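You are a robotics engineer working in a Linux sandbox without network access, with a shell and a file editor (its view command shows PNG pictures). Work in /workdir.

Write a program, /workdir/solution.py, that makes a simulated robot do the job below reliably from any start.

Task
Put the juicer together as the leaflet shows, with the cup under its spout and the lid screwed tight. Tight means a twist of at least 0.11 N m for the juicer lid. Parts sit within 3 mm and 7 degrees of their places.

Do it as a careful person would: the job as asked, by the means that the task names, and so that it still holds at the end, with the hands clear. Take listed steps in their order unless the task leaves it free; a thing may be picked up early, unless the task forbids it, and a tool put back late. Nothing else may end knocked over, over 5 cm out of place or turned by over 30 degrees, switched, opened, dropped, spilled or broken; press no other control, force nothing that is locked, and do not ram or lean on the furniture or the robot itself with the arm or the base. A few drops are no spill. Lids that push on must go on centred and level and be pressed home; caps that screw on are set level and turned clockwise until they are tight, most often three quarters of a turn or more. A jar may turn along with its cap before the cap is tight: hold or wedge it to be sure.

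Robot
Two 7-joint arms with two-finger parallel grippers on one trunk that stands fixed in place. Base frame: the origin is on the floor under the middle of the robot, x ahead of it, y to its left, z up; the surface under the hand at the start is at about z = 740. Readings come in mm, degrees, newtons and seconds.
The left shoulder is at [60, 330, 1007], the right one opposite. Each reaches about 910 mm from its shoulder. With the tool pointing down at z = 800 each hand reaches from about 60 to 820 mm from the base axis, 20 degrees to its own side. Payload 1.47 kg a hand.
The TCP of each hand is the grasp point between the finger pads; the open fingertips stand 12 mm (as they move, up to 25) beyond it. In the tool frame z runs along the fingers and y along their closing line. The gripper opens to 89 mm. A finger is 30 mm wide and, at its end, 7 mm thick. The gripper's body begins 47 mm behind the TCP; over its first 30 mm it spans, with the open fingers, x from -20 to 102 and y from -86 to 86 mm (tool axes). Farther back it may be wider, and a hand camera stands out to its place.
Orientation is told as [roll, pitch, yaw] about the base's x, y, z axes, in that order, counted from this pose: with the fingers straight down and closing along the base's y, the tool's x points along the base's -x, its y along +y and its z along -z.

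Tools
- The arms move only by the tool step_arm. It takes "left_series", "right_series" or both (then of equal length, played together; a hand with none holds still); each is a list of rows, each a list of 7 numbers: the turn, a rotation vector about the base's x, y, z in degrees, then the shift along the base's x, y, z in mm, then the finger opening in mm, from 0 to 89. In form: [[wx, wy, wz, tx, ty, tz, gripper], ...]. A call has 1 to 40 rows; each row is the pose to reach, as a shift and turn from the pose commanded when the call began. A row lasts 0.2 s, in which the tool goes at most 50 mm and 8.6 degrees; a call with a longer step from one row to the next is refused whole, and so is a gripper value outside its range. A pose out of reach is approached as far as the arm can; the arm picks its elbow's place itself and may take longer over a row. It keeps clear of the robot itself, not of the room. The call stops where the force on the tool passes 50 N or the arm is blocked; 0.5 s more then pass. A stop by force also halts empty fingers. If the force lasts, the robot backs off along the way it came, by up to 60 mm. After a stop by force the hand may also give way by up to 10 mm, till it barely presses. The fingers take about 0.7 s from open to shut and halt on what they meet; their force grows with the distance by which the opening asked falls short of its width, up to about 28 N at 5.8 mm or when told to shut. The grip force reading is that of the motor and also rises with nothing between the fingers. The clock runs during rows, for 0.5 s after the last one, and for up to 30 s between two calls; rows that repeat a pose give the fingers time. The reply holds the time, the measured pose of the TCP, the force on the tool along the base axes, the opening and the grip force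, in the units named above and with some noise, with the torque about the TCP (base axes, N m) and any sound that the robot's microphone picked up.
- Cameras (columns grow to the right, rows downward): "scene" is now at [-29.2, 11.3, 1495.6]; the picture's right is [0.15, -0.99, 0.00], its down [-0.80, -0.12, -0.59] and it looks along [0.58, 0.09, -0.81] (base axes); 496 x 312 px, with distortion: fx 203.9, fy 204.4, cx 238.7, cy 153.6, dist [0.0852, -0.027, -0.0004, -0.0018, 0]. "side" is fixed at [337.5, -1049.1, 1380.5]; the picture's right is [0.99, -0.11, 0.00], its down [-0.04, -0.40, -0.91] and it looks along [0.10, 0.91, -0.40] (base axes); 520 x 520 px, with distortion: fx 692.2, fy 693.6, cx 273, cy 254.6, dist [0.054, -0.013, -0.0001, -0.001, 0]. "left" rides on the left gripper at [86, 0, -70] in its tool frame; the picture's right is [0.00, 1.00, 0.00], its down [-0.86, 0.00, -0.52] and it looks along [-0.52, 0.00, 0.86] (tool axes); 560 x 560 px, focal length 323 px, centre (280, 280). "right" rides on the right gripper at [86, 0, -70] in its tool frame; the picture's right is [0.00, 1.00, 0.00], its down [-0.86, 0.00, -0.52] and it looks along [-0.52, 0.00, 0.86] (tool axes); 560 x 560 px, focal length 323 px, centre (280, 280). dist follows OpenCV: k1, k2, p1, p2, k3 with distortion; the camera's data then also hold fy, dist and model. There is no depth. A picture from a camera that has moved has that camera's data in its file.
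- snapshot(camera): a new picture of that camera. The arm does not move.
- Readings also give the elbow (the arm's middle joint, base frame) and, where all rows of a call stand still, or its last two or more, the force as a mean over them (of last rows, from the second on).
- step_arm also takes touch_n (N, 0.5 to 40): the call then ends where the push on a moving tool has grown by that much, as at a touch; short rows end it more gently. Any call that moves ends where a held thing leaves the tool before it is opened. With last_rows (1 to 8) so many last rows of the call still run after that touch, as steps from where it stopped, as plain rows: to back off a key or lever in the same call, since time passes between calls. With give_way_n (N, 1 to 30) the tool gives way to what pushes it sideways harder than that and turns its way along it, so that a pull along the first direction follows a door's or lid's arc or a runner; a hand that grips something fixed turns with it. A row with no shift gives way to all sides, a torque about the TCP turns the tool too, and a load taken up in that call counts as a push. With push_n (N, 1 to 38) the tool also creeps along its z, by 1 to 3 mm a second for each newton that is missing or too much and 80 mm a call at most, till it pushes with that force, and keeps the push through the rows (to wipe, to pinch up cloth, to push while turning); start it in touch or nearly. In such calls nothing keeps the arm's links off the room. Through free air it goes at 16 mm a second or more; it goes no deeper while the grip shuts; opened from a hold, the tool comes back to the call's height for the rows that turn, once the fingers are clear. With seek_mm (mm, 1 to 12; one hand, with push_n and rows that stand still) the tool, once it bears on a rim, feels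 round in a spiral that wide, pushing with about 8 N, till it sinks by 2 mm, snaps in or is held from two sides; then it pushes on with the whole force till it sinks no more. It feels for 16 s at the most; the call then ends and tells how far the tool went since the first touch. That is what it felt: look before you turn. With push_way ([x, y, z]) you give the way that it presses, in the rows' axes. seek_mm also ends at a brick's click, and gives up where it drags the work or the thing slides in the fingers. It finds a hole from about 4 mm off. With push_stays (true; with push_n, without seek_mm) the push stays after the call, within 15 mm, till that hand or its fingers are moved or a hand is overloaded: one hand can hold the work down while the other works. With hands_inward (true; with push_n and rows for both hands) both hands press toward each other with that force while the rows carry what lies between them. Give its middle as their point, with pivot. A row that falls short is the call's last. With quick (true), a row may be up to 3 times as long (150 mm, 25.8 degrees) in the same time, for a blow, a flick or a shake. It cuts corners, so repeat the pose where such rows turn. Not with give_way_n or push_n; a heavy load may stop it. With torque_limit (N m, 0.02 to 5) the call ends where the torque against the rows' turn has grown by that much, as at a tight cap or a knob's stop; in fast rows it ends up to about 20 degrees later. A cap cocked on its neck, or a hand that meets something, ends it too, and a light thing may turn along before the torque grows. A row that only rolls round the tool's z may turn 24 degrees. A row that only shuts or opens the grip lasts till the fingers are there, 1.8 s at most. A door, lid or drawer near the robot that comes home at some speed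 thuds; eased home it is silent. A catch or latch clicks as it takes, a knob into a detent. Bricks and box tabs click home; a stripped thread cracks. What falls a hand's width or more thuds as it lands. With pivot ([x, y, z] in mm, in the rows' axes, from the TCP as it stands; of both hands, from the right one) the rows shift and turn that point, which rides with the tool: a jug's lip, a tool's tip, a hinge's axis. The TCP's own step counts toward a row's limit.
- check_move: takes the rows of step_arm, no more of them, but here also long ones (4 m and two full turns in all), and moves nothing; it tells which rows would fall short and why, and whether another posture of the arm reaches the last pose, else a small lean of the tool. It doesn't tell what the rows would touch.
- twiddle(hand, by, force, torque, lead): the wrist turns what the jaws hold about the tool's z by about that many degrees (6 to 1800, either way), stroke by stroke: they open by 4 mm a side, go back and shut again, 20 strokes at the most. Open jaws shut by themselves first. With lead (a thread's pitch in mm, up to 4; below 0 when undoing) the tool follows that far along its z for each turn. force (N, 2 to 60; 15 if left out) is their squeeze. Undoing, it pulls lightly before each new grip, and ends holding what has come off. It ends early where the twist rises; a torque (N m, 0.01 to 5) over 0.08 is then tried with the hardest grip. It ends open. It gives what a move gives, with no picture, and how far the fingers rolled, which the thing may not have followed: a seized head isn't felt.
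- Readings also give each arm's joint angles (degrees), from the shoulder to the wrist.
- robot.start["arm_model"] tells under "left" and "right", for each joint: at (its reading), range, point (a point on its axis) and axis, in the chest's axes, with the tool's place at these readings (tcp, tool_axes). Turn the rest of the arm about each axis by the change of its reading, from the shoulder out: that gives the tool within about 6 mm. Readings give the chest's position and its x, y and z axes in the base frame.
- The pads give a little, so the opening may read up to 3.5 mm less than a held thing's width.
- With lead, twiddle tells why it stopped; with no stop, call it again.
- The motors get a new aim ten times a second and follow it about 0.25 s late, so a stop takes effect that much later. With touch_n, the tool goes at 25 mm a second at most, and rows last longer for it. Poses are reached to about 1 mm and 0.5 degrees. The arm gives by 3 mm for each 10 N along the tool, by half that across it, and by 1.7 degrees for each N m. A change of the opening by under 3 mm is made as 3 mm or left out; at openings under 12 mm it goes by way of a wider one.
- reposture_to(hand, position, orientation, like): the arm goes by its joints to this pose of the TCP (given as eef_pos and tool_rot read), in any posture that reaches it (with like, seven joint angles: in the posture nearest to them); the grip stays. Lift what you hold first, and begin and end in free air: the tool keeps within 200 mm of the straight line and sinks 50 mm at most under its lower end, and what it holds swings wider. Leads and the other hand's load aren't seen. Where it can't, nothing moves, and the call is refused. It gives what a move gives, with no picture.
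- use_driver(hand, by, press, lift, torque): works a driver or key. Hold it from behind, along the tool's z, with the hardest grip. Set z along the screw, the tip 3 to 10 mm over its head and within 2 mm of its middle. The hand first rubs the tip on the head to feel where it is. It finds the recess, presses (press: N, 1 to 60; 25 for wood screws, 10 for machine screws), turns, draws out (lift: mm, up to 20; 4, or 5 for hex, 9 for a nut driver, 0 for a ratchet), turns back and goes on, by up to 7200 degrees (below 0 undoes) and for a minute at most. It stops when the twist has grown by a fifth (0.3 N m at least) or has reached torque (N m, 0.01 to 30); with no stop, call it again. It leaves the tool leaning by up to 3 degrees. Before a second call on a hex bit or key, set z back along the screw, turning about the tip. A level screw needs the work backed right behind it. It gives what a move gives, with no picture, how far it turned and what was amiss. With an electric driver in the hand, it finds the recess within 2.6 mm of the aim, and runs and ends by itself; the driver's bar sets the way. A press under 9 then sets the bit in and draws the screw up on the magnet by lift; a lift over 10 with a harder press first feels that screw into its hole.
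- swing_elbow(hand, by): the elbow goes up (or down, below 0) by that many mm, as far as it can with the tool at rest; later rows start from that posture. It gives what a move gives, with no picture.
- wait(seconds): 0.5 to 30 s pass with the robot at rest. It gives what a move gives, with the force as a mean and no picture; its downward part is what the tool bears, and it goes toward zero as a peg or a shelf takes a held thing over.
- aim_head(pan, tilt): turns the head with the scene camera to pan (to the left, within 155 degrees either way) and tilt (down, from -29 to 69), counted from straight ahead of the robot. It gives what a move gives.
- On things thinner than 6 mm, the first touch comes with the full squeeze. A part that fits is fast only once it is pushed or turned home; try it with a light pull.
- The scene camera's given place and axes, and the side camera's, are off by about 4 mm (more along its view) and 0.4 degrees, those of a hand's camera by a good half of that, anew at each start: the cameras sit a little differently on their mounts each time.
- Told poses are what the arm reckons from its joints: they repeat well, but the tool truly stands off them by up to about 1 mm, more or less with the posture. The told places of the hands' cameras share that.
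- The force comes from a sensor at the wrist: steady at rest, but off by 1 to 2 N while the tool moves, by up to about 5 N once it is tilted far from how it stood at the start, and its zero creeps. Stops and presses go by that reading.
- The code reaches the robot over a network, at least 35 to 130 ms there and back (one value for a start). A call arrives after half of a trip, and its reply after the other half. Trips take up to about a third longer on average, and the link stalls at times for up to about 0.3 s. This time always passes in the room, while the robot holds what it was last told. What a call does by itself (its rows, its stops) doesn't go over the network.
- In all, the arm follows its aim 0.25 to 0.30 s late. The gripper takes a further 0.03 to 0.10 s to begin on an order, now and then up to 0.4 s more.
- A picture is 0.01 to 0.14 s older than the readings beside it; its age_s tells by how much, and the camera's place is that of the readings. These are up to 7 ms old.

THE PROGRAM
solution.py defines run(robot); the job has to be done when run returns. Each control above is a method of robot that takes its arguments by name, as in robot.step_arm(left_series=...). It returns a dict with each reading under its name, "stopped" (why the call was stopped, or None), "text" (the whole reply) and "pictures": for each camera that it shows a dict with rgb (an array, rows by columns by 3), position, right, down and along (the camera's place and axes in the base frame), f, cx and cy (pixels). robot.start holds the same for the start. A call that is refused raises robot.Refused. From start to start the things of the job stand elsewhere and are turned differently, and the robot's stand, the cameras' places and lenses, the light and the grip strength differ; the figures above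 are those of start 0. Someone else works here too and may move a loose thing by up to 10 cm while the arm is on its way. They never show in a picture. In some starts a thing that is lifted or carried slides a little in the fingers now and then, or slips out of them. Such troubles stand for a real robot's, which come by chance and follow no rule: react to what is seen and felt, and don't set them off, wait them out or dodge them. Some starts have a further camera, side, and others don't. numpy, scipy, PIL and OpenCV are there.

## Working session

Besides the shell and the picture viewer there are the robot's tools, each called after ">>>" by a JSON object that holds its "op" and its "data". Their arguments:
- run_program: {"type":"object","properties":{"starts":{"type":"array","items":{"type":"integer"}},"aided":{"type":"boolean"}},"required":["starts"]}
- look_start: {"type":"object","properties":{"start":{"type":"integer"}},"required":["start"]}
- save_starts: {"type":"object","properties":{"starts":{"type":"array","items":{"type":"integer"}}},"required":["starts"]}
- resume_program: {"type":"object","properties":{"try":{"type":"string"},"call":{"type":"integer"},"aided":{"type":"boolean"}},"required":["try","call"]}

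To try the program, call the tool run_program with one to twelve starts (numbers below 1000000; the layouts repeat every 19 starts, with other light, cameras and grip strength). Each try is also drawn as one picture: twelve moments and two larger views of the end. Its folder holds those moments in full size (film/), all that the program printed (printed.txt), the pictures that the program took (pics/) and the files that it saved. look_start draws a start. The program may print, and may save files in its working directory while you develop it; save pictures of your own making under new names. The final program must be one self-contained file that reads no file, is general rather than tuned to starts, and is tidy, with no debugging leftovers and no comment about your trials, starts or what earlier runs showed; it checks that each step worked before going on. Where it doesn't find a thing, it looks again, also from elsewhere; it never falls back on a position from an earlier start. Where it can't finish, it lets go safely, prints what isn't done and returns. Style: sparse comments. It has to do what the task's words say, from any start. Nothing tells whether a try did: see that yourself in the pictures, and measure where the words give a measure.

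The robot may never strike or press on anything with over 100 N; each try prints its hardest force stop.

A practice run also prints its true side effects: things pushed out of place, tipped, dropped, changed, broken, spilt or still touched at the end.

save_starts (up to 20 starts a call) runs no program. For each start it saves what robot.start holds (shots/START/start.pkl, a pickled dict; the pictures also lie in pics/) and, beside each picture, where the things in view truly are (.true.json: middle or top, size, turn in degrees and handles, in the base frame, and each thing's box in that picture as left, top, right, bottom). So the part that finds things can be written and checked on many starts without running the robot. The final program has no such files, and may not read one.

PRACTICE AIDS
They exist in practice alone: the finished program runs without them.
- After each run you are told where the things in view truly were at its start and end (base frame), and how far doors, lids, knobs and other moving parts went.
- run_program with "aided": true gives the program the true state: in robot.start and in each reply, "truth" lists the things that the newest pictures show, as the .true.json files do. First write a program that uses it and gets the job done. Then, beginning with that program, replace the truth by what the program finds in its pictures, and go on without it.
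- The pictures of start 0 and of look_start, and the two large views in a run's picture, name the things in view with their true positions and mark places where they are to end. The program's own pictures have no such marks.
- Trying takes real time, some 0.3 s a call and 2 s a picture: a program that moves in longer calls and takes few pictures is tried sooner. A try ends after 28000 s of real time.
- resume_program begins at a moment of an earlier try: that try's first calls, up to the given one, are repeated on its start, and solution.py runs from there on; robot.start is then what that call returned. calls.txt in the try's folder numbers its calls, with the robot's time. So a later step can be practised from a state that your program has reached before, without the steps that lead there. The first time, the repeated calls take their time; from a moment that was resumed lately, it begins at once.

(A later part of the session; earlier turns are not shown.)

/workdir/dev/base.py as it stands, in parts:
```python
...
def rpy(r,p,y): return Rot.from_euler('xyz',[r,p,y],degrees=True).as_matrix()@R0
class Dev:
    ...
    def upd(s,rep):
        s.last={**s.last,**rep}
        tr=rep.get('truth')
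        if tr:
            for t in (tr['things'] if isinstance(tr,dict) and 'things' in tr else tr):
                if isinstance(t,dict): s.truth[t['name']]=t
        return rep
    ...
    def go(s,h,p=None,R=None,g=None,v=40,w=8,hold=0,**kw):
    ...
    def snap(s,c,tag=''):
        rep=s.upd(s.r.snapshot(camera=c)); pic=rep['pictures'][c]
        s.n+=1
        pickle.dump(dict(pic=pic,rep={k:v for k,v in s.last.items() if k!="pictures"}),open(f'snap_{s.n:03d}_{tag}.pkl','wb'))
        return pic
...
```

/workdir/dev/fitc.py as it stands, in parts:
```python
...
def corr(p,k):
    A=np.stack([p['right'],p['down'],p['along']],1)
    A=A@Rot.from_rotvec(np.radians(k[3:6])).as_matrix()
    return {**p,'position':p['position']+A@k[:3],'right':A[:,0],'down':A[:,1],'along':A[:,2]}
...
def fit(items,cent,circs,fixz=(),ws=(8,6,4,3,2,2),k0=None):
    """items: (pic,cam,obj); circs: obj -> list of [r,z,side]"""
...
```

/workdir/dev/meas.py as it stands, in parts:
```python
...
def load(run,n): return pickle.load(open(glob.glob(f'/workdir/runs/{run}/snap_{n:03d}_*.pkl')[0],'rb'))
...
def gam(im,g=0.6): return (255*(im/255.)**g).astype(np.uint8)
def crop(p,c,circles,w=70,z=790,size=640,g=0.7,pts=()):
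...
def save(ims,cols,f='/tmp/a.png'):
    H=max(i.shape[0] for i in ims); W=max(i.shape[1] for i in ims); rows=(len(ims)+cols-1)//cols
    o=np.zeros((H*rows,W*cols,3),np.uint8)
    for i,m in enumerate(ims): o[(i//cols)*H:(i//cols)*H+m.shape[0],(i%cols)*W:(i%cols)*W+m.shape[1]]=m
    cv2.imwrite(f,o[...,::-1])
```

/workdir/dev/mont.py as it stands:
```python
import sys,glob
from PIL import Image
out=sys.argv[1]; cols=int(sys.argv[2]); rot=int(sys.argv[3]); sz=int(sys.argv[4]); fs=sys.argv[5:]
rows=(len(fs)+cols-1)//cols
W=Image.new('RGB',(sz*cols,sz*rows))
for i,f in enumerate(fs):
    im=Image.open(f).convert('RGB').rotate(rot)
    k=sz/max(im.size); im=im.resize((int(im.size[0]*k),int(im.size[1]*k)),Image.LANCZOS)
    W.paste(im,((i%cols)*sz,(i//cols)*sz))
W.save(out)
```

```bash
cd /workdir; d=$(ls -d runs/* | tail -1); cat $d/printed.txt | cut -c1-250; cd $d/pics;  F=$(ls *.png | grep -v ^000 | grep -v scene); python3 /workdir/dev/mont.py /tmp/a.png 5 0 400 $F
```

```text
conv t 5.3 [310.5, -21.8, 860.9] [0.0, 0.0, 0.0] F [-0.6, -0.4, 0.3] T [0.06, -0.09, 0.0] gap 60.1 gf 0.0 None []
conv t 6.0 [309.3, -21.4, 859.2] [0.0, 0.0, 0.0] F [0.0, 0.0, 0.3] T [0.0, 0.0, 0.0] gap 60.1 gf 0.2 None []
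conv t 6.8 [310.4, -22.7, 860.6] [0.0, 0.0, 0.0] F [0.4, -0.2, 0.2] T [0.03, 0.06, 0.01] gap 60.1 gf 0.0 None []
conv t 7.6 [310.5, -21.5, 859.4] [0.0, 0.0, 0.1] F [-0.2, -0.6, -0.1] T [0.08, -0.02, 0.01] gap 60.1 gf 0.1 None []
conv t 8.3 [309.3, -22.6, 860.8] [0.0, 0.0, 0.0] F [0.0, -0.3, 0.1] T [0.04, 0.0, 0.0] gap 60.1 gf 0.1 None []
still t 9.3 [309.4, -22.4, 860.6] [0.0, 0.0, 0.0] F [0.2, -0.4, 0.0] T [0.07, 0.03, 0.0] gap 60.1 gf 0.0 None []
still t 10.2 [309.4, -22.4, 860.6] [0.0, 0.0, 0.0] F [0.2, -0.4, 0.0] T [0.06, 0.03, 0.0] gap 60.1 gf 0.0 None []
+.3x t 11.0 [309.4, -22.4, 860.6] [0.0, 0.0, 0.0] F [0.0, -0.2, 0.1] T [0.03, 0.01, 0.0] gap 60.1 gf 0.0 None []
+.3x t 11.8 [310.6, -22.4, 860.6] [0.0, 0.0, 0.1] F [0.0, -0.2, 0.0] T [0.03, 0.0, 0.0] gap 60.1 gf 0.0 None []
+.3x t 12.6 [310.4, -22.4, 860.5] [0.0, 0.0, 0.0] F [-0.1, -0.2, -0.2] T [0.03, -0.02, 0.0] gap 60.1 gf 0.0 None []
+.3x t 13.3 [310.4, -22.4, 860.5] [0.0, 0.0, 0.0] F [0.0, -0.2, 0.0] T [0.02, 0.0, 0.0] gap 60.1 gf 0.2 None []
down t 14.4 [310.2, -22.0, 793.1] [0.1, 0.1, 0.0] F [0.1, -0.3, 0.2] T [0.04, 0.01, 0.0] gap 60.1 gf 0.2 None []
open66 t 15.7 [310.1, -21.7, 792.8] [0.1, 0.1, 0.0] F [-0.1, 0.0, -0.1] T [0.0, -0.02, 0.0] gap 64.4 gf 0.1 None []
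open70 t 17.1 [310.1, -21.6, 792.7] [0.1, 0.1, 0.0] F [-0.1, 0.1, -0.1] T [0.0, -0.01, 0.0] gap 69.2 gf 0.0 None []
open74 t 18.4 [309.7, -21.9, 792.5] [0.1, 0.1, 0.0] F [-0.3, 0.1, 0.1] T [-0.01, -0.04, 0.0] gap 73.2 gf 0.1 None []
open78 t 19.8 [309.7, -21.9, 792.4] [0.1, 0.1, 0.0] F [-0.2, 0.1, -0.1] T [-0.01, -0.02, 0.0] gap 76.8 gf 0.1 None []
open82 t 21.2 [309.6, -21.9, 792.3] [0.1, 0.1, 0.0] F [0.0, 0.1, -0.1] T [-0.01, -0.01, -0.01] gap 81.2 gf 0.1 None []
open89 t 22.6 [309.7, -22.0, 792.8] [0.1, 0.1, 0.0] F [-0.3, 0.1, 0.6] T [0.0, -0.03, 0.0] gap 90.0 gf 0.1 None []
up t 24.8 [310.7, -21.9, 880.2] [0.0, -0.1, 0.0] F [0.0, 0.1, -0.2] T [-0.01, -0.01, -0.01] gap 90.0 gf 0.0 None []
   truth {'name': 'wiper cage', 'centre': [309.0, -22.0, 855.0], 'yaw': -161.0, 'tilt': 0, 'foot_top_z': [827.0, 883.0]}
set t 28.4 [310.3, -22.1, 793.0] [-0.3, 0.1, -0.1] F [-0.3, -0.3, 0.9] T [0.08, -0.05, -0.01] gap 90.4 gf 0.0 stopped in row 6 (left hand): the force on the tool changed by as much as was asked; the commanded pose now lies on the row's line, as far a
   truth {'name': 'wiper cage', 'centre': [308.0, -22.0, 768.0], 'yaw': -161.0, 'tilt': 0, 'foot_top_z': [740.0, 796.0]}
down t 41.7 [573.9, -196.1, 808.3] [-0.1, -0.2, 0.0] F [0.3, -0.2, 0.3] T [0.03, 0.02, 0.0] gap 49.7 gf 0.1 None []
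open58 t 43.0 [573.9, -196.1, 808.0] [-0.1, -0.2, 0.0] F [0.2, -0.2, -0.8] T [0.03, 0.02, 0.0] gap 57.6 gf 0.1 None []
open62 t 44.4 [573.4, -196.1, 807.5] [-0.1, -0.2, 0.0] F [0.1, -0.2, -0.7] T [0.04, 0.01, 0.0] gap 61.2 gf 0.1 None []
open66 t 45.8 [573.4, -196.1, 807.2] [-0.1, -0.2, 0.0] F [0.1, -0.1, -0.8] T [0.02, 0.02, 0.0] gap 65.7 gf 0.1 None []
open70 t 47.1 [573.4, -196.1, 807.9] [-0.1, -0.2, 0.0] F [0.1, -0.2, -0.9] T [0.03, 0.0, 0.0] gap 68.8 gf 0.0 None []
open74 t 48.5 [574.0, -196.0, 808.3] [-0.1, -0.2, 0.0] F [0.5, -0.2, 0.3] T [0.04, 0.03, 0.0] gap 74.4 gf 0.1 None []
open89 t 49.9 [574.7, -195.6, 809.4] [0.0, -0.2, 0.1] F [0.3, 0.9, 2.3] T [0.02, 0.07, 0.02] gap 90.7 gf 0.0 None []
up t 52.0 [573.1, -197.2, 878.6] [-0.1, 0.0, -0.1] F [0.2, -0.1, 0.0] T [0.01, 0.04, 0.0] gap 88.8 gf 0.0 None []
   truth {'name': 'juicer sieve', 'centre': [567.0, -197.0, 774.0], 'yaw': -81.0, 'tilt': 0, 'foot_top_z': [740.0, 808.0]}
set t 54.5 [575.3, -195.3, 819.7] [-0.1, 0.0, -0.1] F [0.0, -0.9, 1.3] T [0.05, 0.06, 0.0] gap 88.8 gf 0.7 stopped in row 2 (right hand): the force on the tool changed by as much as was asked; the commanded pose now lies on the row's line, as far alo
   truth {'name': 'juicer sieve', 'centre': [554.0, -232.0, 774.0], 'yaw': -81.0, 'tilt': 0, 'foot_top_z': [740.0, 808.0]}
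```

View /tmp/a.png

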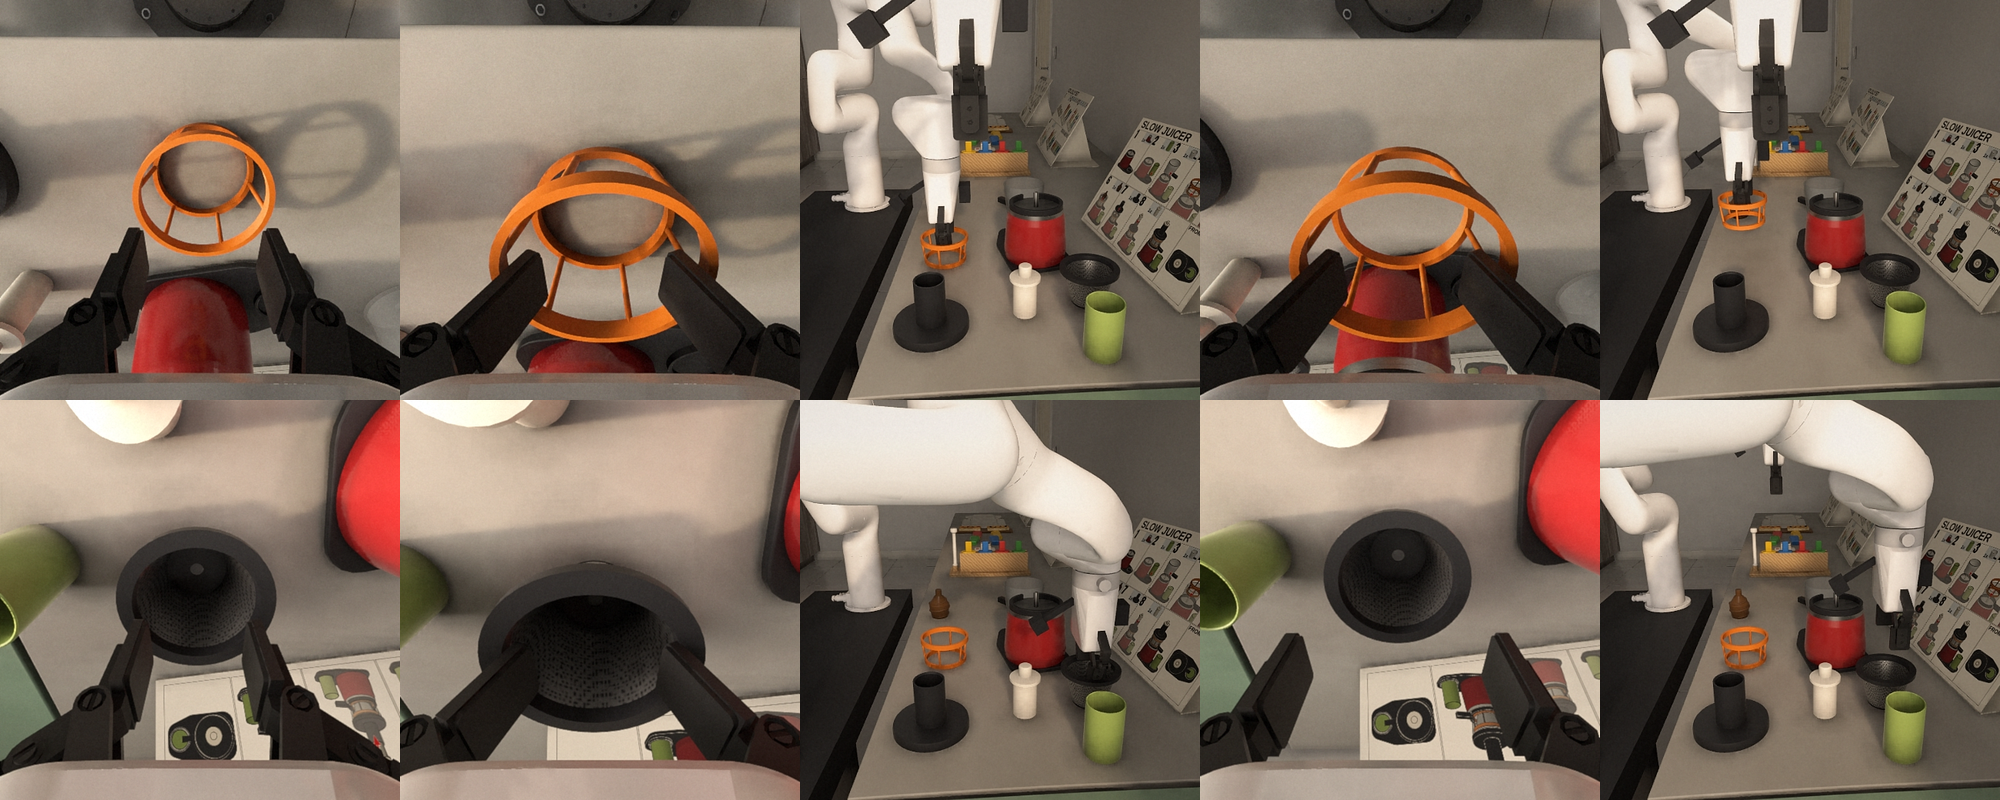

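```bash
cd /workdir; cat dev/base.py > solution.py; cat >> solution.py <<'EOF'
def run(robot):
    D=Dev(robot)
    def c(n,z): return np.array([*D.truth[n]['centre'][:2],z])
    h='right'; R=rpy(0,0,0); n='juicer sieve'
    def t(): x=D.truth[n]; return x['centre'],x['tilt']
    D.go(h,c(n,1000),R,g=52)
    D.snap(h,'s')
    for z,g in [(819,68),(819,71),(819,74),(819,78),(819,82),(815,71),(815,74),(815,78),(811,71),(811,74)]:
        p=c(n,z)
        D.go(h,p+[0,0,40],R,g=52)
        D.go(h,p,R,v=15)
        D.go(h,g=g,hold=2); a=t(); F=D.last[h+'_force']
        D.go(h,p+[0,0,15],R,v=8,hold=1); b=t()
        if g in(71,78): D.snap(h,'in')
        rows=[[0,0,0,x,y,zz,g] for x,y,zz in[(0,0,45),(-40,0,45),(0,0,45),(-40,0,45),(0,0,45),(0,-40,45),(0,0,45),(0,0,0),(0,0,0)]]
        if b[0][2]>780: D.upd(robot.step_arm(right_series=rows))
        print(z,g,'gap',D.last[h+'_finger_gap'],F,'closed',a,'lift',b,'shaken',t(),D.last[h+'_eef_pos'])
        D.go(h,p+[0,0,1],R,v=6)
        D.go(h,g=52,hold=1)
        D.go(h,p+[0,0,40],R,g=52)
EOF
```

```text
(no output)
```

>>> {"op": "run_program", "data": {"starts": [15], "aided": true}}

```text
start 15: the program ran to its end; ended at 98 s after 82 calls; force stops 0; side effects: jc sieve is still touched; picture: runs/006_start15/film.png
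truly, at the start (base frame, mm): juicer motor middle [491.0, 9.0, 816.0], turned 102.0 degrees; juice cup middle [563.0, -327.0, 782.0], turned 93.0 degrees; juicer bowl middle [489.0, 265.0, 782.0], turned 128.0 degrees; wiper cage middle [310.0, -22.0, 768.0], turned -161.0 degrees; juicer sieve middle [574.0, -196.0, 774.0], turned -82.0 degrees; juicer auger middle [273.0, 228.0, 778.0], turned -175.0 degrees; food pusher middle [458.0, -225.0, 786.0], turned -138.0 degrees; juicer lid middle [303.0, -251.0, 783.0], turned -4.0 degrees; juicer leaflet middle [779.0, -23.0, 873.0], turned -80.0 degrees
truly, at the end (base frame, mm): juicer motor middle [491.0, 9.0, 816.0], turned 102.0 degrees; juice cup middle [563.0, -327.0, 782.0], turned 92.0 degrees; juicer bowl middle [489.0, 265.0, 782.0], turned 128.0 degrees; wiper cage middle [310.0, -22.0, 768.0], turned -161.0 degrees; juicer sieve middle [389.0, -293.0, 782.0], turned -157.0 degrees; juicer auger middle [273.0, 228.0, 778.0], turned -175.0 degrees; food pusher middle [401.0, -95.0, 764.0], turned 91.0 degrees; juicer lid middle [303.0, -251.0, 783.0], turned -4.0 degrees; juicer leaflet middle [779.0, -23.0, 873.0], turned -80.0 degrees
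819 68 gap 68.0 [0.2, 0.2, -1.0] closed ([574.0, -195.0, 776.0], 1) lift ([574.0, -195.0, 792.0], 0) shaken ([573.0, -195.0, 791.0], 0) [573.4, -195.8, 834.2]
819 71 gap 70.9 [0.4, 0.0, -1.1] closed ([577.0, -194.0, 777.0], 0) lift ([577.0, -194.0, 792.0], 0) shaken ([577.0, -194.0, 792.0], 0) [576.8, -195.4, 833.6]
819 74 gap 74.4 [0.3, 0.1, -1.1] closed ([576.0, -190.0, 778.0], 1) lift ([577.0, -190.0, 794.0], 1) shaken ([576.0, -190.0, 794.0], 1) [576.9, -192.3, 834.0]
819 78 gap 78.0 [0.3, 0.1, -1.0] closed ([577.0, -185.0, 780.0], 1) lift ([576.0, -185.0, 794.0], 1) shaken ([577.0, -185.0, 794.0], 1) [576.8, -186.0, 834.0]
819 82 gap 81.6 [1.1, 0.9, 2.0] closed ([576.0, -194.0, 774.0], 1) lift ([576.0, -196.0, 774.0], 0) shaken ([576.0, -196.0, 774.0], 0) [576.1, -187.9, 833.4]
815 71 gap 71.2 [0.1, -0.1, -1.0] closed ([573.0, -227.0, 778.0], 4) lift ([573.0, -227.0, 794.0], 5) shaken ([502.0, -280.0, 778.0], 69) [575.0, -228.0, 829.8]
815 74 gap 74.0 [0.2, -0.2, 0.0] closed ([461.0, -281.0, 778.0], 69) lift ([461.0, -281.0, 778.0], 69) shaken ([461.0, -281.0, 778.0], 69) [501.9, -279.7, 830.0]
815 78 gap 78.4 [0.6, -0.2, -0.1] closed ([398.0, -255.0, 778.0], 69) lift ([398.0, -255.0, 778.0], 69) shaken ([398.0, -255.0, 778.0], 69) [461.5, -281.0, 829.9]
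811 71 gap 71.2 [0.3, -0.2, -0.2] closed ([394.0, -258.0, 779.0], 69) lift ([394.0, -258.0, 779.0], 69) shaken ([394.0, -258.0, 779.0], 69) [391.3, -258.4, 817.2]
811 74 gap 74.4 [0.2, -0.3, -0.3] closed ([388.0, -296.0, 780.0], 64) lift ([388.0, -296.0, 780.0], 64) shaken ([388.0, -296.0, 780.0], 64) [390.4, -271.8, 826.3]
```

```bash
cd /workdir; d=$(ls -d runs/* | tail -1); cd $d/pics;  F=$(ls *.png | grep -v ^000 | grep -v scene); python3 /workdir/dev/mont.py /tmp/a.png 3 0 560 $F; python3 -c "
import cv2,numpy as np
a=cv2.imread('/tmp/a.png'); cv2.imwrite('/tmp/a.png',(255*(a/255.)**.5).astype('uint8'))"
```

```text
(no output)
```

View /tmp/a.png

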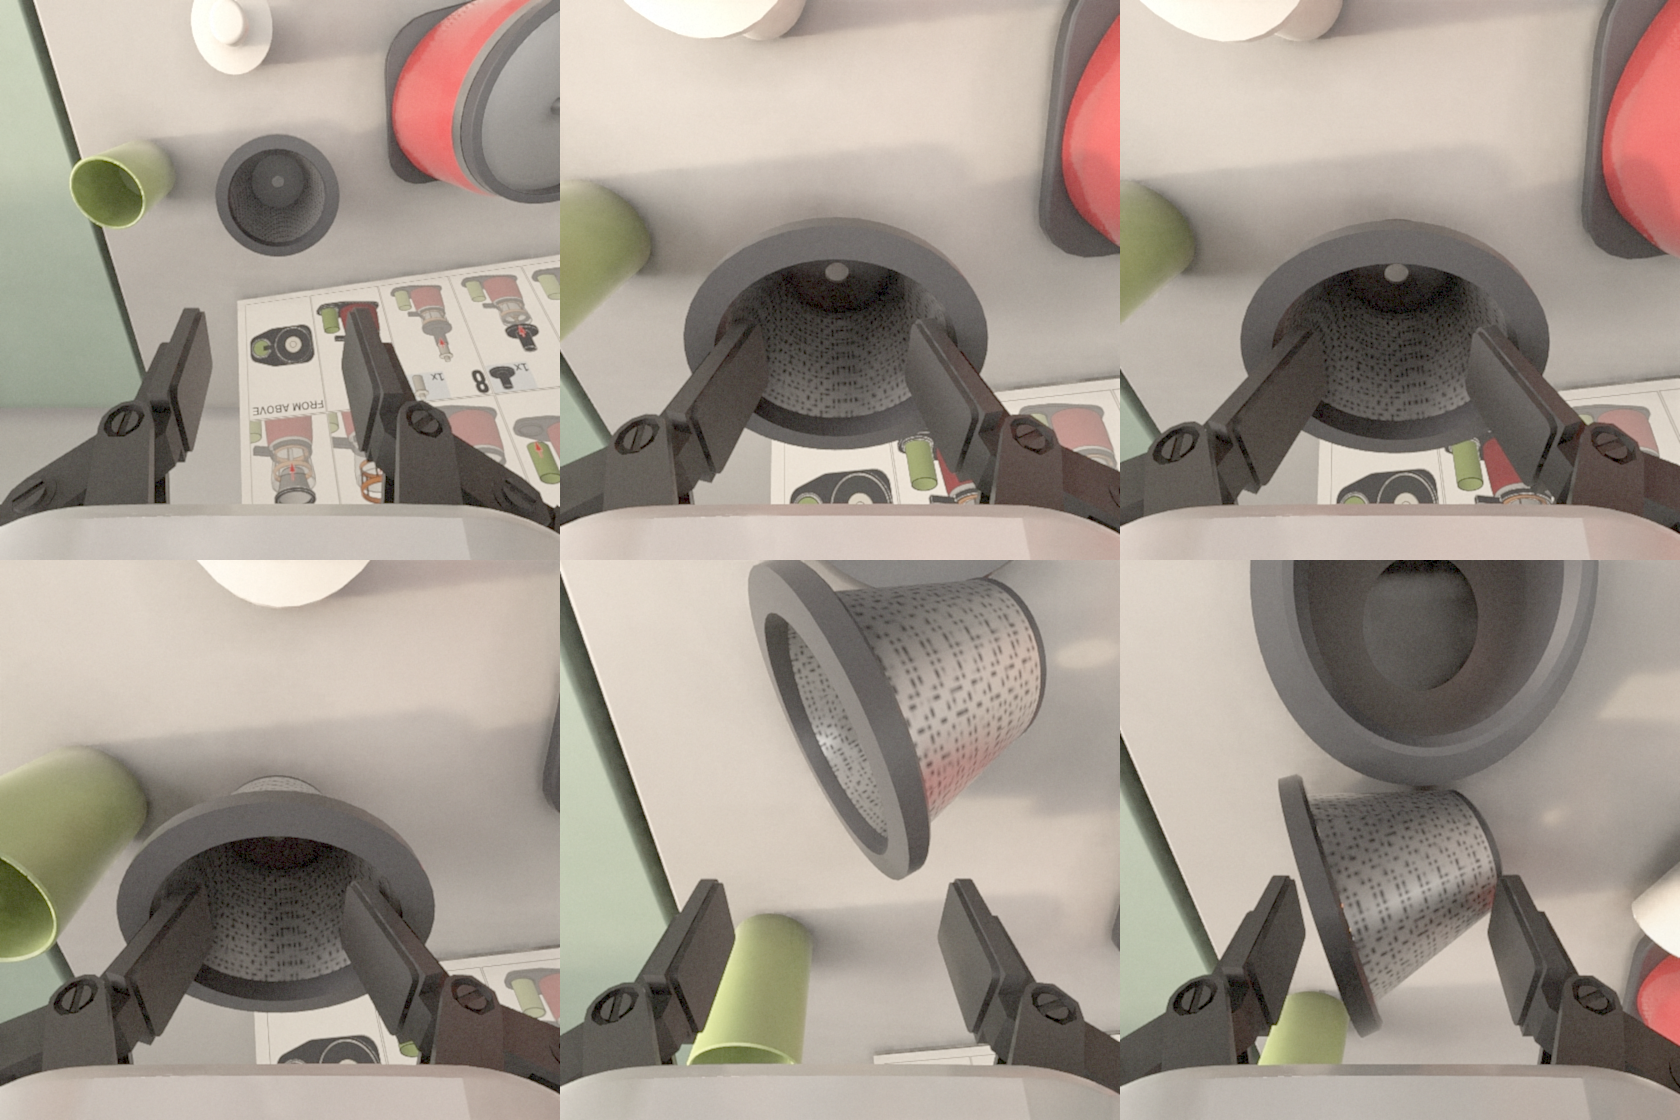

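```bash
cd /workdir; cat > /tmp/m3.py <<'EOF'
import sys; sys.path.insert(0,'/workdir/dev')
from fitc import *
R='004_start15'
P={n:load(R,n)['pic'] for n in range(1,21)}
XL=pickle.load(open('/tmp/XL.pkl','rb'))
items=[(P[n],'R','sieve') for n in(14,15,16,17,20)]+[(P[n],'R','cup') for n in(15,16,17,20)]+[(P[n],'R','lid') for n in(17,19,20)]+[(P[n],'R','pusher') for n in(17,19,20)]
X=fit(items,dict(sieve=[574,-196],cup=[563,-327],lid=[303,-251],pusher=[458,-225]),dict(sieve=[[52,808,'far'],[41,808,'all'],[41,800,'far']],cup=[[28.5,825,'all'],[26,825,'all']],lid=[[61,754,'far'],[25,827,'far'],[21,827,'all']],pusher=[[26,812,'all']]),fixz=[('sieve',0),('sieve',1),('cup',0),('cup',1),('lid',1),('lid',2)],ws=(4,3,3,2,2,2))
pickle.dump(X,open('/tmp/XR.pkl','wb'))
def cs(o): return [tuple(X[k]) for k in X if isinstance(k,tuple) and k[0]==o]
ims=[crop(corr(P[n],X['R']),X[o],cs(o),w=w,z=z,g=0.5,size=500) for n,o,w,z in[(14,'sieve',65,790),(16,'sieve',70,780),(16,'cup',70,780),(17,'lid',90,780),(19,'lid',80,780),(17,'pusher',60,785)]]
ims+=[crop(corr(P[12],XL['L']),[303,-251],cs('lid'),w=80,z=780,g=0.6,size=500),crop(corr(P[10],XL['L']),[273,228],[(28.5,765),(9,816)],w=55,z=780,g=0.6,size=500)]
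save(ims,4)
EOF
python3 /tmp/m3.py
```

```text
median res 0.5623085045950583
R [-1.95 -3.09  0.16 -0.97  0.51 -0.49]
sieve [ 573.04 -198.72]
cup [ 562.81 -328.42]
lid [ 305.42 -253.42]
pusher [ 456.61 -223.76]
('sieve', 0) [ 50.99 808.  ]
('sieve', 1) [ 41.35 808.  ]
('sieve', 2) [ 40.05 800.53]
('cup', 0) [ 26.57 825.  ]
('cup', 1) [ 25.59 825.  ]
('lid', 0) [ 54.73 774.52]
('lid', 1) [ 24.29 827.  ]
('lid', 2) [ 21.96 827.  ]
('pusher', 0) [ 22.04 812.16]
```

View /tmp/a.png

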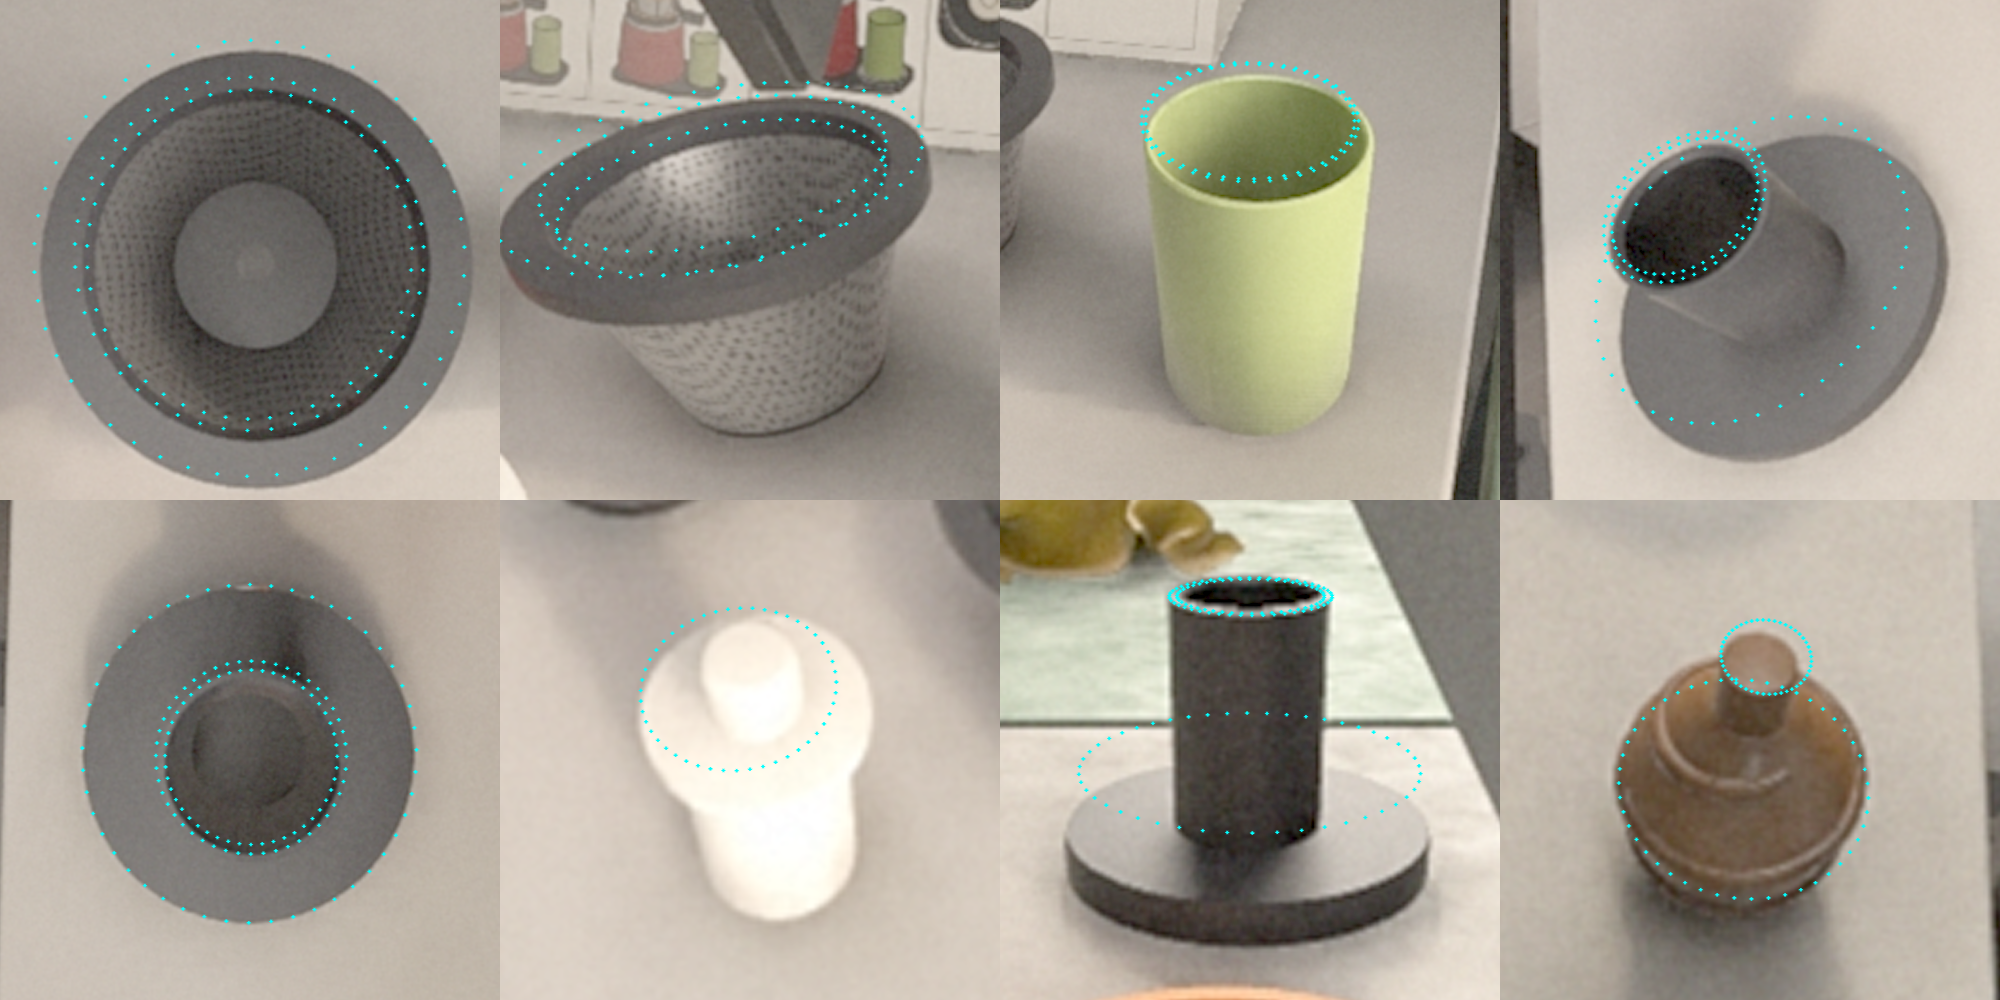

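>>> {"op": "save_starts", "data": {"starts": [19,20,21,22,23,24,25,26,27,28,29,30,31,32,33,34,35,36,37,38]}}

```text
shots/19: start.pkl, pics/000_scene.true.json, pics/000_right.true.json, pics/000_left.true.json, pics/000_side.true.json
shots/20: start.pkl, pics/000_scene.true.json, pics/000_right.true.json, pics/000_left.true.json, pics/000_side.true.json
shots/21: start.pkl, pics/000_scene.true.json, pics/000_right.true.json, pics/000_left.true.json, pics/000_side.true.json
shots/22: start.pkl, pics/000_scene.true.json, pics/000_right.true.json, pics/000_left.true.json, pics/000_side.true.json
shots/23: start.pkl, pics/000_scene.true.json, pics/000_right.true.json, pics/000_left.true.json, pics/000_side.true.json
shots/24: start.pkl, pics/000_scene.true.json, pics/000_right.true.json, pics/000_left.true.json, pics/000_side.true.json
shots/25: start.pkl, pics/000_scene.true.json, pics/000_right.true.json, pics/000_left.true.json, pics/000_side.true.json
shots/26: start.pkl, pics/000_scene.true.json, pics/000_right.true.json, pics/000_left.true.json, pics/000_side.true.json
shots/27: start.pkl, pics/000_scene.true.json, pics/000_right.true.json, pics/000_left.true.json, pics/000_side.true.json
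shots/28: start.pkl, pics/000_scene.true.json, pics/000_right.true.json, pics/000_left.true.json, pics/000_side.true.json
shots/29: start.pkl, pics/000_scene.true.json, pics/000_right.true.json, pics/000_left.true.json, pics/000_side.true.json
shots/30: start.pkl, pics/000_scene.true.json, pics/000_right.true.json, pics/000_left.true.json, pics/000_side.true.json
shots/31: start.pkl, pics/000_scene.true.json, pics/000_right.true.json, pics/000_left.true.json, pics/000_side.true.json
shots/32: start.pkl, pics/000_scene.true.json, pics/000_right.true.json, pics/000_left.true.json, pics/000_side.true.json
shots/33: start.pkl, pics/000_scene.true.json, pics/000_right.true.json, pics/000_left.true.json, pics/000_side.true.json
shots/34: start.pkl, pics/000_scene.true.json, pics/000_right.true.json, pics/000_left.true.json, pics/000_side.true.json
shots/35: start.pkl, pics/000_scene.true.json, pics/000_right.true.json, pics/000_left.true.json, pics/000_side.true.json
shots/36: start.pkl, pics/000_scene.true.json, pics/000_right.true.json, pics/000_left.true.json, pics/000_side.true.json
shots/37: start.pkl, pics/000_scene.true.json, pics/000_right.true.json, pics/000_left.true.json, pics/000_side.true.json
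shots/38: start.pkl, pics/000_scene.true.json, pics/000_right.true.json, pics/000_left.true.json, pics/000_side.true.json
```

>>> {"op": "save_starts", "data": {"starts": [39,40,41,42,43,44,45,46,47,48,49,50,51,52,53,54,55,56,57,58]}}

```text
shots/39: start.pkl, pics/000_scene.true.json, pics/000_right.true.json, pics/000_left.true.json, pics/000_side.true.json
shots/40: start.pkl, pics/000_scene.true.json, pics/000_right.true.json, pics/000_left.true.json, pics/000_side.true.json
shots/41: start.pkl, pics/000_scene.true.json, pics/000_right.true.json, pics/000_left.true.json, pics/000_side.true.json
shots/42: start.pkl, pics/000_scene.true.json, pics/000_right.true.json, pics/000_left.true.json, pics/000_side.true.json
shots/43: start.pkl, pics/000_scene.true.json, pics/000_right.true.json, pics/000_left.true.json, pics/000_side.true.json
shots/44: start.pkl, pics/000_scene.true.json, pics/000_right.true.json, pics/000_left.true.json, pics/000_side.true.json
shots/45: start.pkl, pics/000_scene.true.json, pics/000_right.true.json, pics/000_left.true.json, pics/000_side.true.json
shots/46: start.pkl, pics/000_scene.true.json, pics/000_right.true.json, pics/000_left.true.json, pics/000_side.true.json
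shots/47: start.pkl, pics/000_scene.true.json, pics/000_right.true.json, pics/000_left.true.json, pics/000_side.true.json
shots/48: start.pkl, pics/000_scene.true.json, pics/000_right.true.json, pics/000_left.true.json, pics/000_side.true.json
shots/49: start.pkl, pics/000_scene.true.json, pics/000_right.true.json, pics/000_left.true.json, pics/000_side.true.json
shots/50: start.pkl, pics/000_scene.true.json, pics/000_right.true.json, pics/000_left.true.json, pics/000_side.true.json
shots/51: start.pkl, pics/000_scene.true.json, pics/000_right.true.json, pics/000_left.true.json, pics/000_side.true.json
shots/52: start.pkl, pics/000_scene.true.json, pics/000_right.true.json, pics/000_left.true.json, pics/000_side.true.json
shots/53: start.pkl, pics/000_scene.true.json, pics/000_right.true.json, pics/000_left.true.json, pics/000_side.true.json
shots/54: start.pkl, pics/000_scene.true.json, pics/000_right.true.json, pics/000_left.true.json, pics/000_side.true.json
shots/55: start.pkl, pics/000_scene.true.json, pics/000_right.true.json, pics/000_left.true.json, pics/000_side.true.json
shots/56: start.pkl, pics/000_scene.true.json, pics/000_right.true.json, pics/000_left.true.json, pics/000_side.true.json
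shots/57: start.pkl, pics/000_scene.true.json, pics/000_right.true.json, pics/000_left.true.json, pics/000_side.true.json
shots/58: start.pkl, pics/000_scene.true.json, pics/000_right.true.json, pics/000_left.true.json, pics/000_side.true.json
```

```bash
cd /workdir; cat > /tmp/m4.py <<'EOF'
import sys; sys.path.insert(0,'/workdir/dev')
from meas import *
from base import rpy
import json
from scipy.spatial.transform import Rotation as Rot
L=[];ims=[]
for s in range(59):
    d=pickle.load(open(f'shots/{s}/start.pkl','rb'))
    for h in('left','right'):
        p=d['pictures'][h]; R=rpy(*d[h+'_tool_rot']); 
        c=R.T@(p['position']-d[h+'_eef_pos']); al=R.T@p['along']; rt=R.T@p['right']
        L.append([*c,*np.degrees([np.arctan2(-al[0],al[2]),al[1],rt[0]]),p['f'],p['cx'],p['cy'],p['rgb'].shape[0],d[h+'_finger_gap'],'dist' in p])
    if s>=19 and s%6==0:
        T={t['name']:t for t in json.load(open(f'shots/{s}/pics/000_scene.true.json'))['things']}
        print(s,s%19,'side' in d['pictures'],[(t['centre'][:2],t['yaw']) for t in T.values()][:3])
L=np.array(L); print(L.mean(0).round(2),L.std(0).round(2),sep='\n')
print([s for s in range(59) if 'side' not in pickle.load(open(f'shots/{s}/start.pkl','rb'))['pictures']])
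p=load('003_start15',1)['pic']
a=gam(cv2.resize(p['rgb'][290:560,0:560],None,fx=3.4,fy=3.4,interpolation=cv2.INTER_CUBIC),0.5)
save([a],1)
EOF
python3 /tmp/m4.py
```

```text
24 5 True [([559.0, 84.0], 15.0), ([679.0, -282.0], -46.0), ([701.0, 373.0], 0.0)]
30 11 True [([597.0, -76.0], -129.0), ([648.0, -416.0], -9.0), ([515.0, 160.0], -169.0)]
36 17 True [([611.0, 140.0], -71.0), ([454.0, -102.0], 91.0), ([532.0, 529.0], 117.0)]
42 4 True [([608.0, -19.0], 5.0), ([587.0, -389.0], -86.0), ([561.0, 191.0], -125.0)]
48 10 True [([604.0, 82.0], -112.0), ([617.0, -265.0], -42.0), ([653.0, 359.0], 138.0)]
54 16 True [([565.0, 17.0], 101.0), ([475.0, -158.0], 174.0), ([606.0, 239.0], -86.0)]
[ 8.566e+01 -0.000e+00 -7.043e+01  3.114e+01  1.000e-02  1.000e-02
  3.229e+02  2.800e+02  2.800e+02  5.600e+02  8.881e+01  0.000e+00]
[0.59 0.6  0.27 0.06 0.05 0.06 0.   0.   0.   0.   0.07 0.  ]
[]
```

View /tmp/a.png

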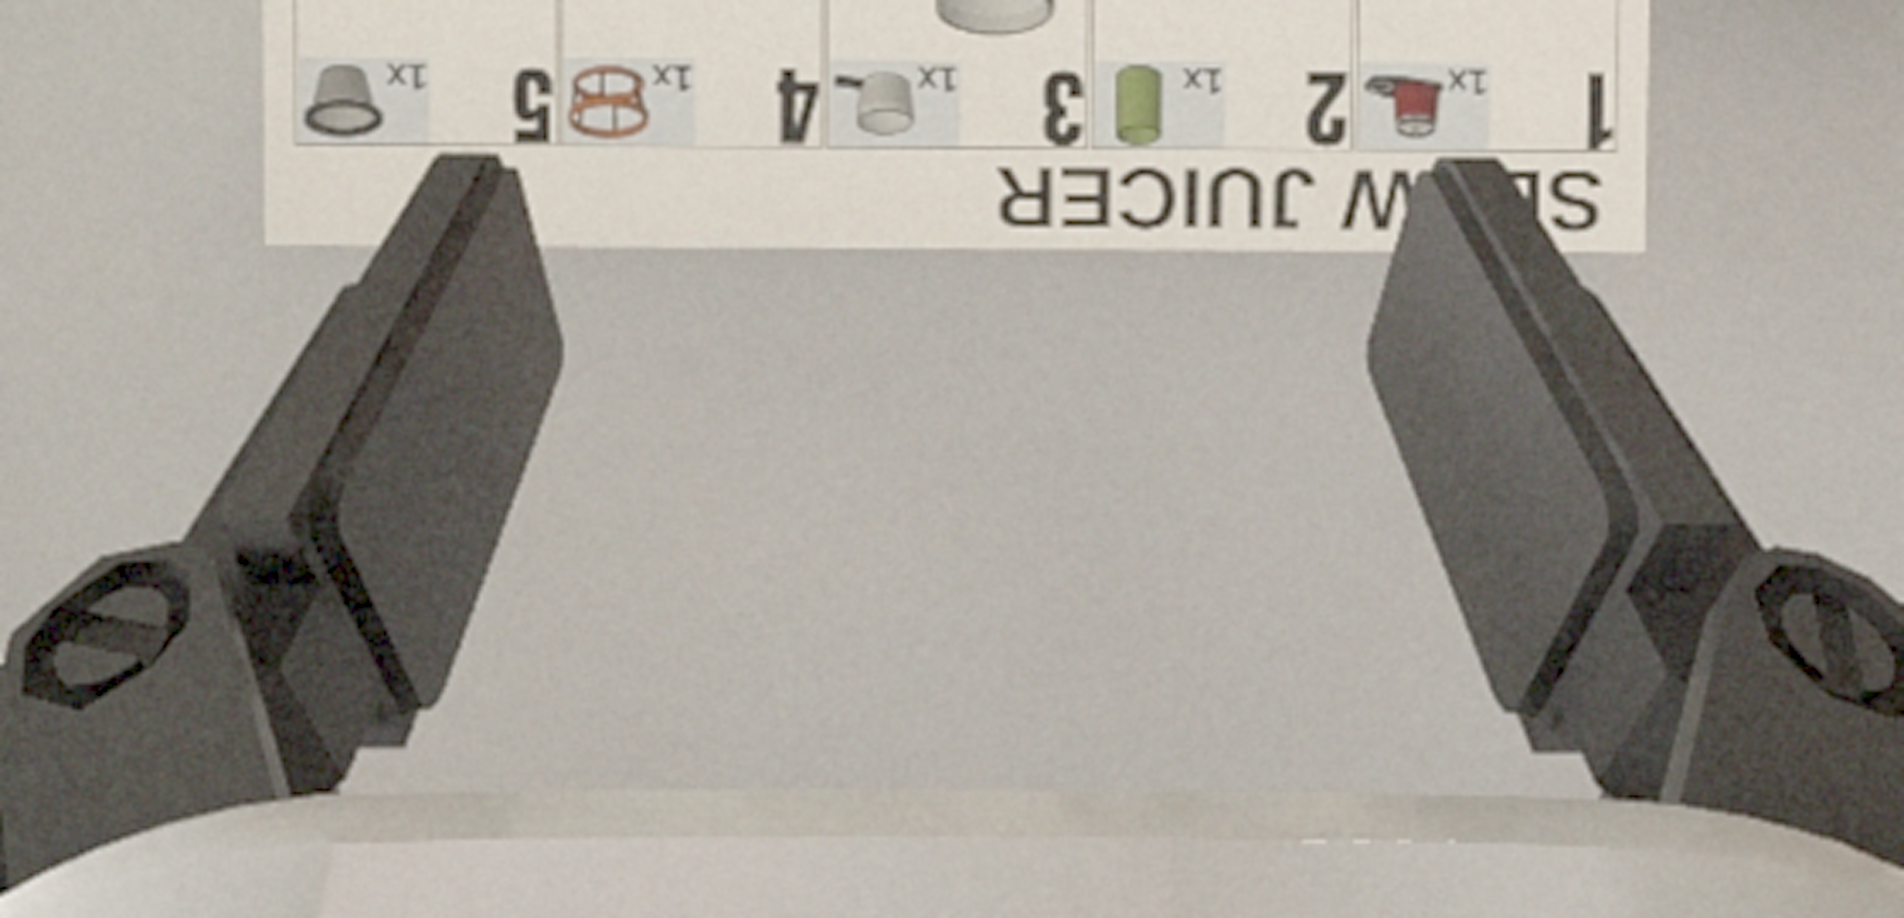

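```bash
cd /workdir; cat > /tmp/m5.py <<'EOF'
import sys; sys.path.insert(0,'/workdir/dev')
from meas import *
from base import rpy
for n in range(1,21):
    S=load('004_start15',n); p=S['pic']; d=S['rep']; h='left' if n<14 else 'right'
    R=rpy(*d[h+'_tool_rot']); 
    c=R.T@(p['position']-d[h+'_eef_pos']); al=R.T@p['along']; rt=R.T@p['right']
    print(h,d[h+'_eef_pos'],c.round(2),np.degrees([np.arctan2(-al[0],al[2]),al[1],rt[0]]).round(2),d[h+'_finger_gap'])
EOF
python3 /tmp/m5.py
```

```text
left [520.5, -11.1, 1039.6] [ 84.87   0.53 -70.23] [ 3.13e+01 -7.00e-02 -1.00e-02] 88.8
left [496.0, -11.2, 996.8] [ 85.47   0.77 -70.35] [31.34 -0.13 -0.07] 88.8
left [353.0, 8.9, 968.6] [ 85.21   0.8  -69.64] [ 3.126e+01 -9.000e-02  1.000e-02] 88.8
left [473.4, 91.9, 1021.2] [ 86.23   0.66 -70.59] [31.21  0.04 -0.08] 88.8
left [477.4, 69.4, 963.2] [ 86.26   0.93 -70.2 ] [ 3.128e+01  9.000e-02 -3.000e-02] 88.8
left [536.0, 264.1, 915.8] [ 85.29   0.74 -70.8 ] [31.3  -0.06 -0.05] 88.8
left [488.8, 265.4, 925.8] [ 85.35   1.12 -70.3 ] [31.25 -0.15 -0.06] 88.8
left [426.3, 276.3, 919.6] [ 85.28   0.73 -69.82] [ 3.125e+01 -6.000e-02 -2.000e-02] 88.8
left [321.4, 228.4, 875.9] [ 85.04   0.85 -70.69] [31.23 -0.14 -0.08] 88.8
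left [296.8, 293.9, 979.6] [ 86.22   0.7  -70.15] [ 3.118e+01  3.000e-02 -5.000e-02] 88.8
left [296.8, 294.1, 979.7] [ 86.14   0.67 -70.08] [ 3.124e+01  3.000e-02 -3.000e-02] 88.8
left [309.6, 20.7, 883.2] [ 85.96   0.6  -70.26] [31.29  0.06 -0.07] 88.8
left [310.5, -60.6, 879.1] [ 86.52   0.52 -69.73] [31.22  0.15  0.08] 88.8
right [622.6, -197.4, 898.5] [ 86.5   -0.92 -70.04] [31.24 -0.08 -0.07] 88.8
right [611.4, -326.8, 896.7] [ 87.09  -1.76 -69.72] [31.24 -0.13 -0.14] 88.8
right [523.6, -341.9, 898.9] [ 86.22  -0.49 -70.19] [ 3.118e+01 -9.000e-02  2.000e-02] 88.8
right [450.0, -322.8, 1027.4] [ 87.19  -0.2  -70.33] [ 3.116e+01 -1.600e-01 -2.000e-02] 88.8
right [434.0, -322.1, 1016.0] [ 86.99  -0.28 -70.26] [31.11 -0.17 -0.06] 88.8
right [302.0, -193.3, 912.6] [ 86.88  -0.23 -69.95] [31.09 -0.1  -0.08] 88.8
right [377.4, -261.9, 996.5] [ 86.99   0.2  -70.16] [31.07 -0.15 -0.06] 88.8
```

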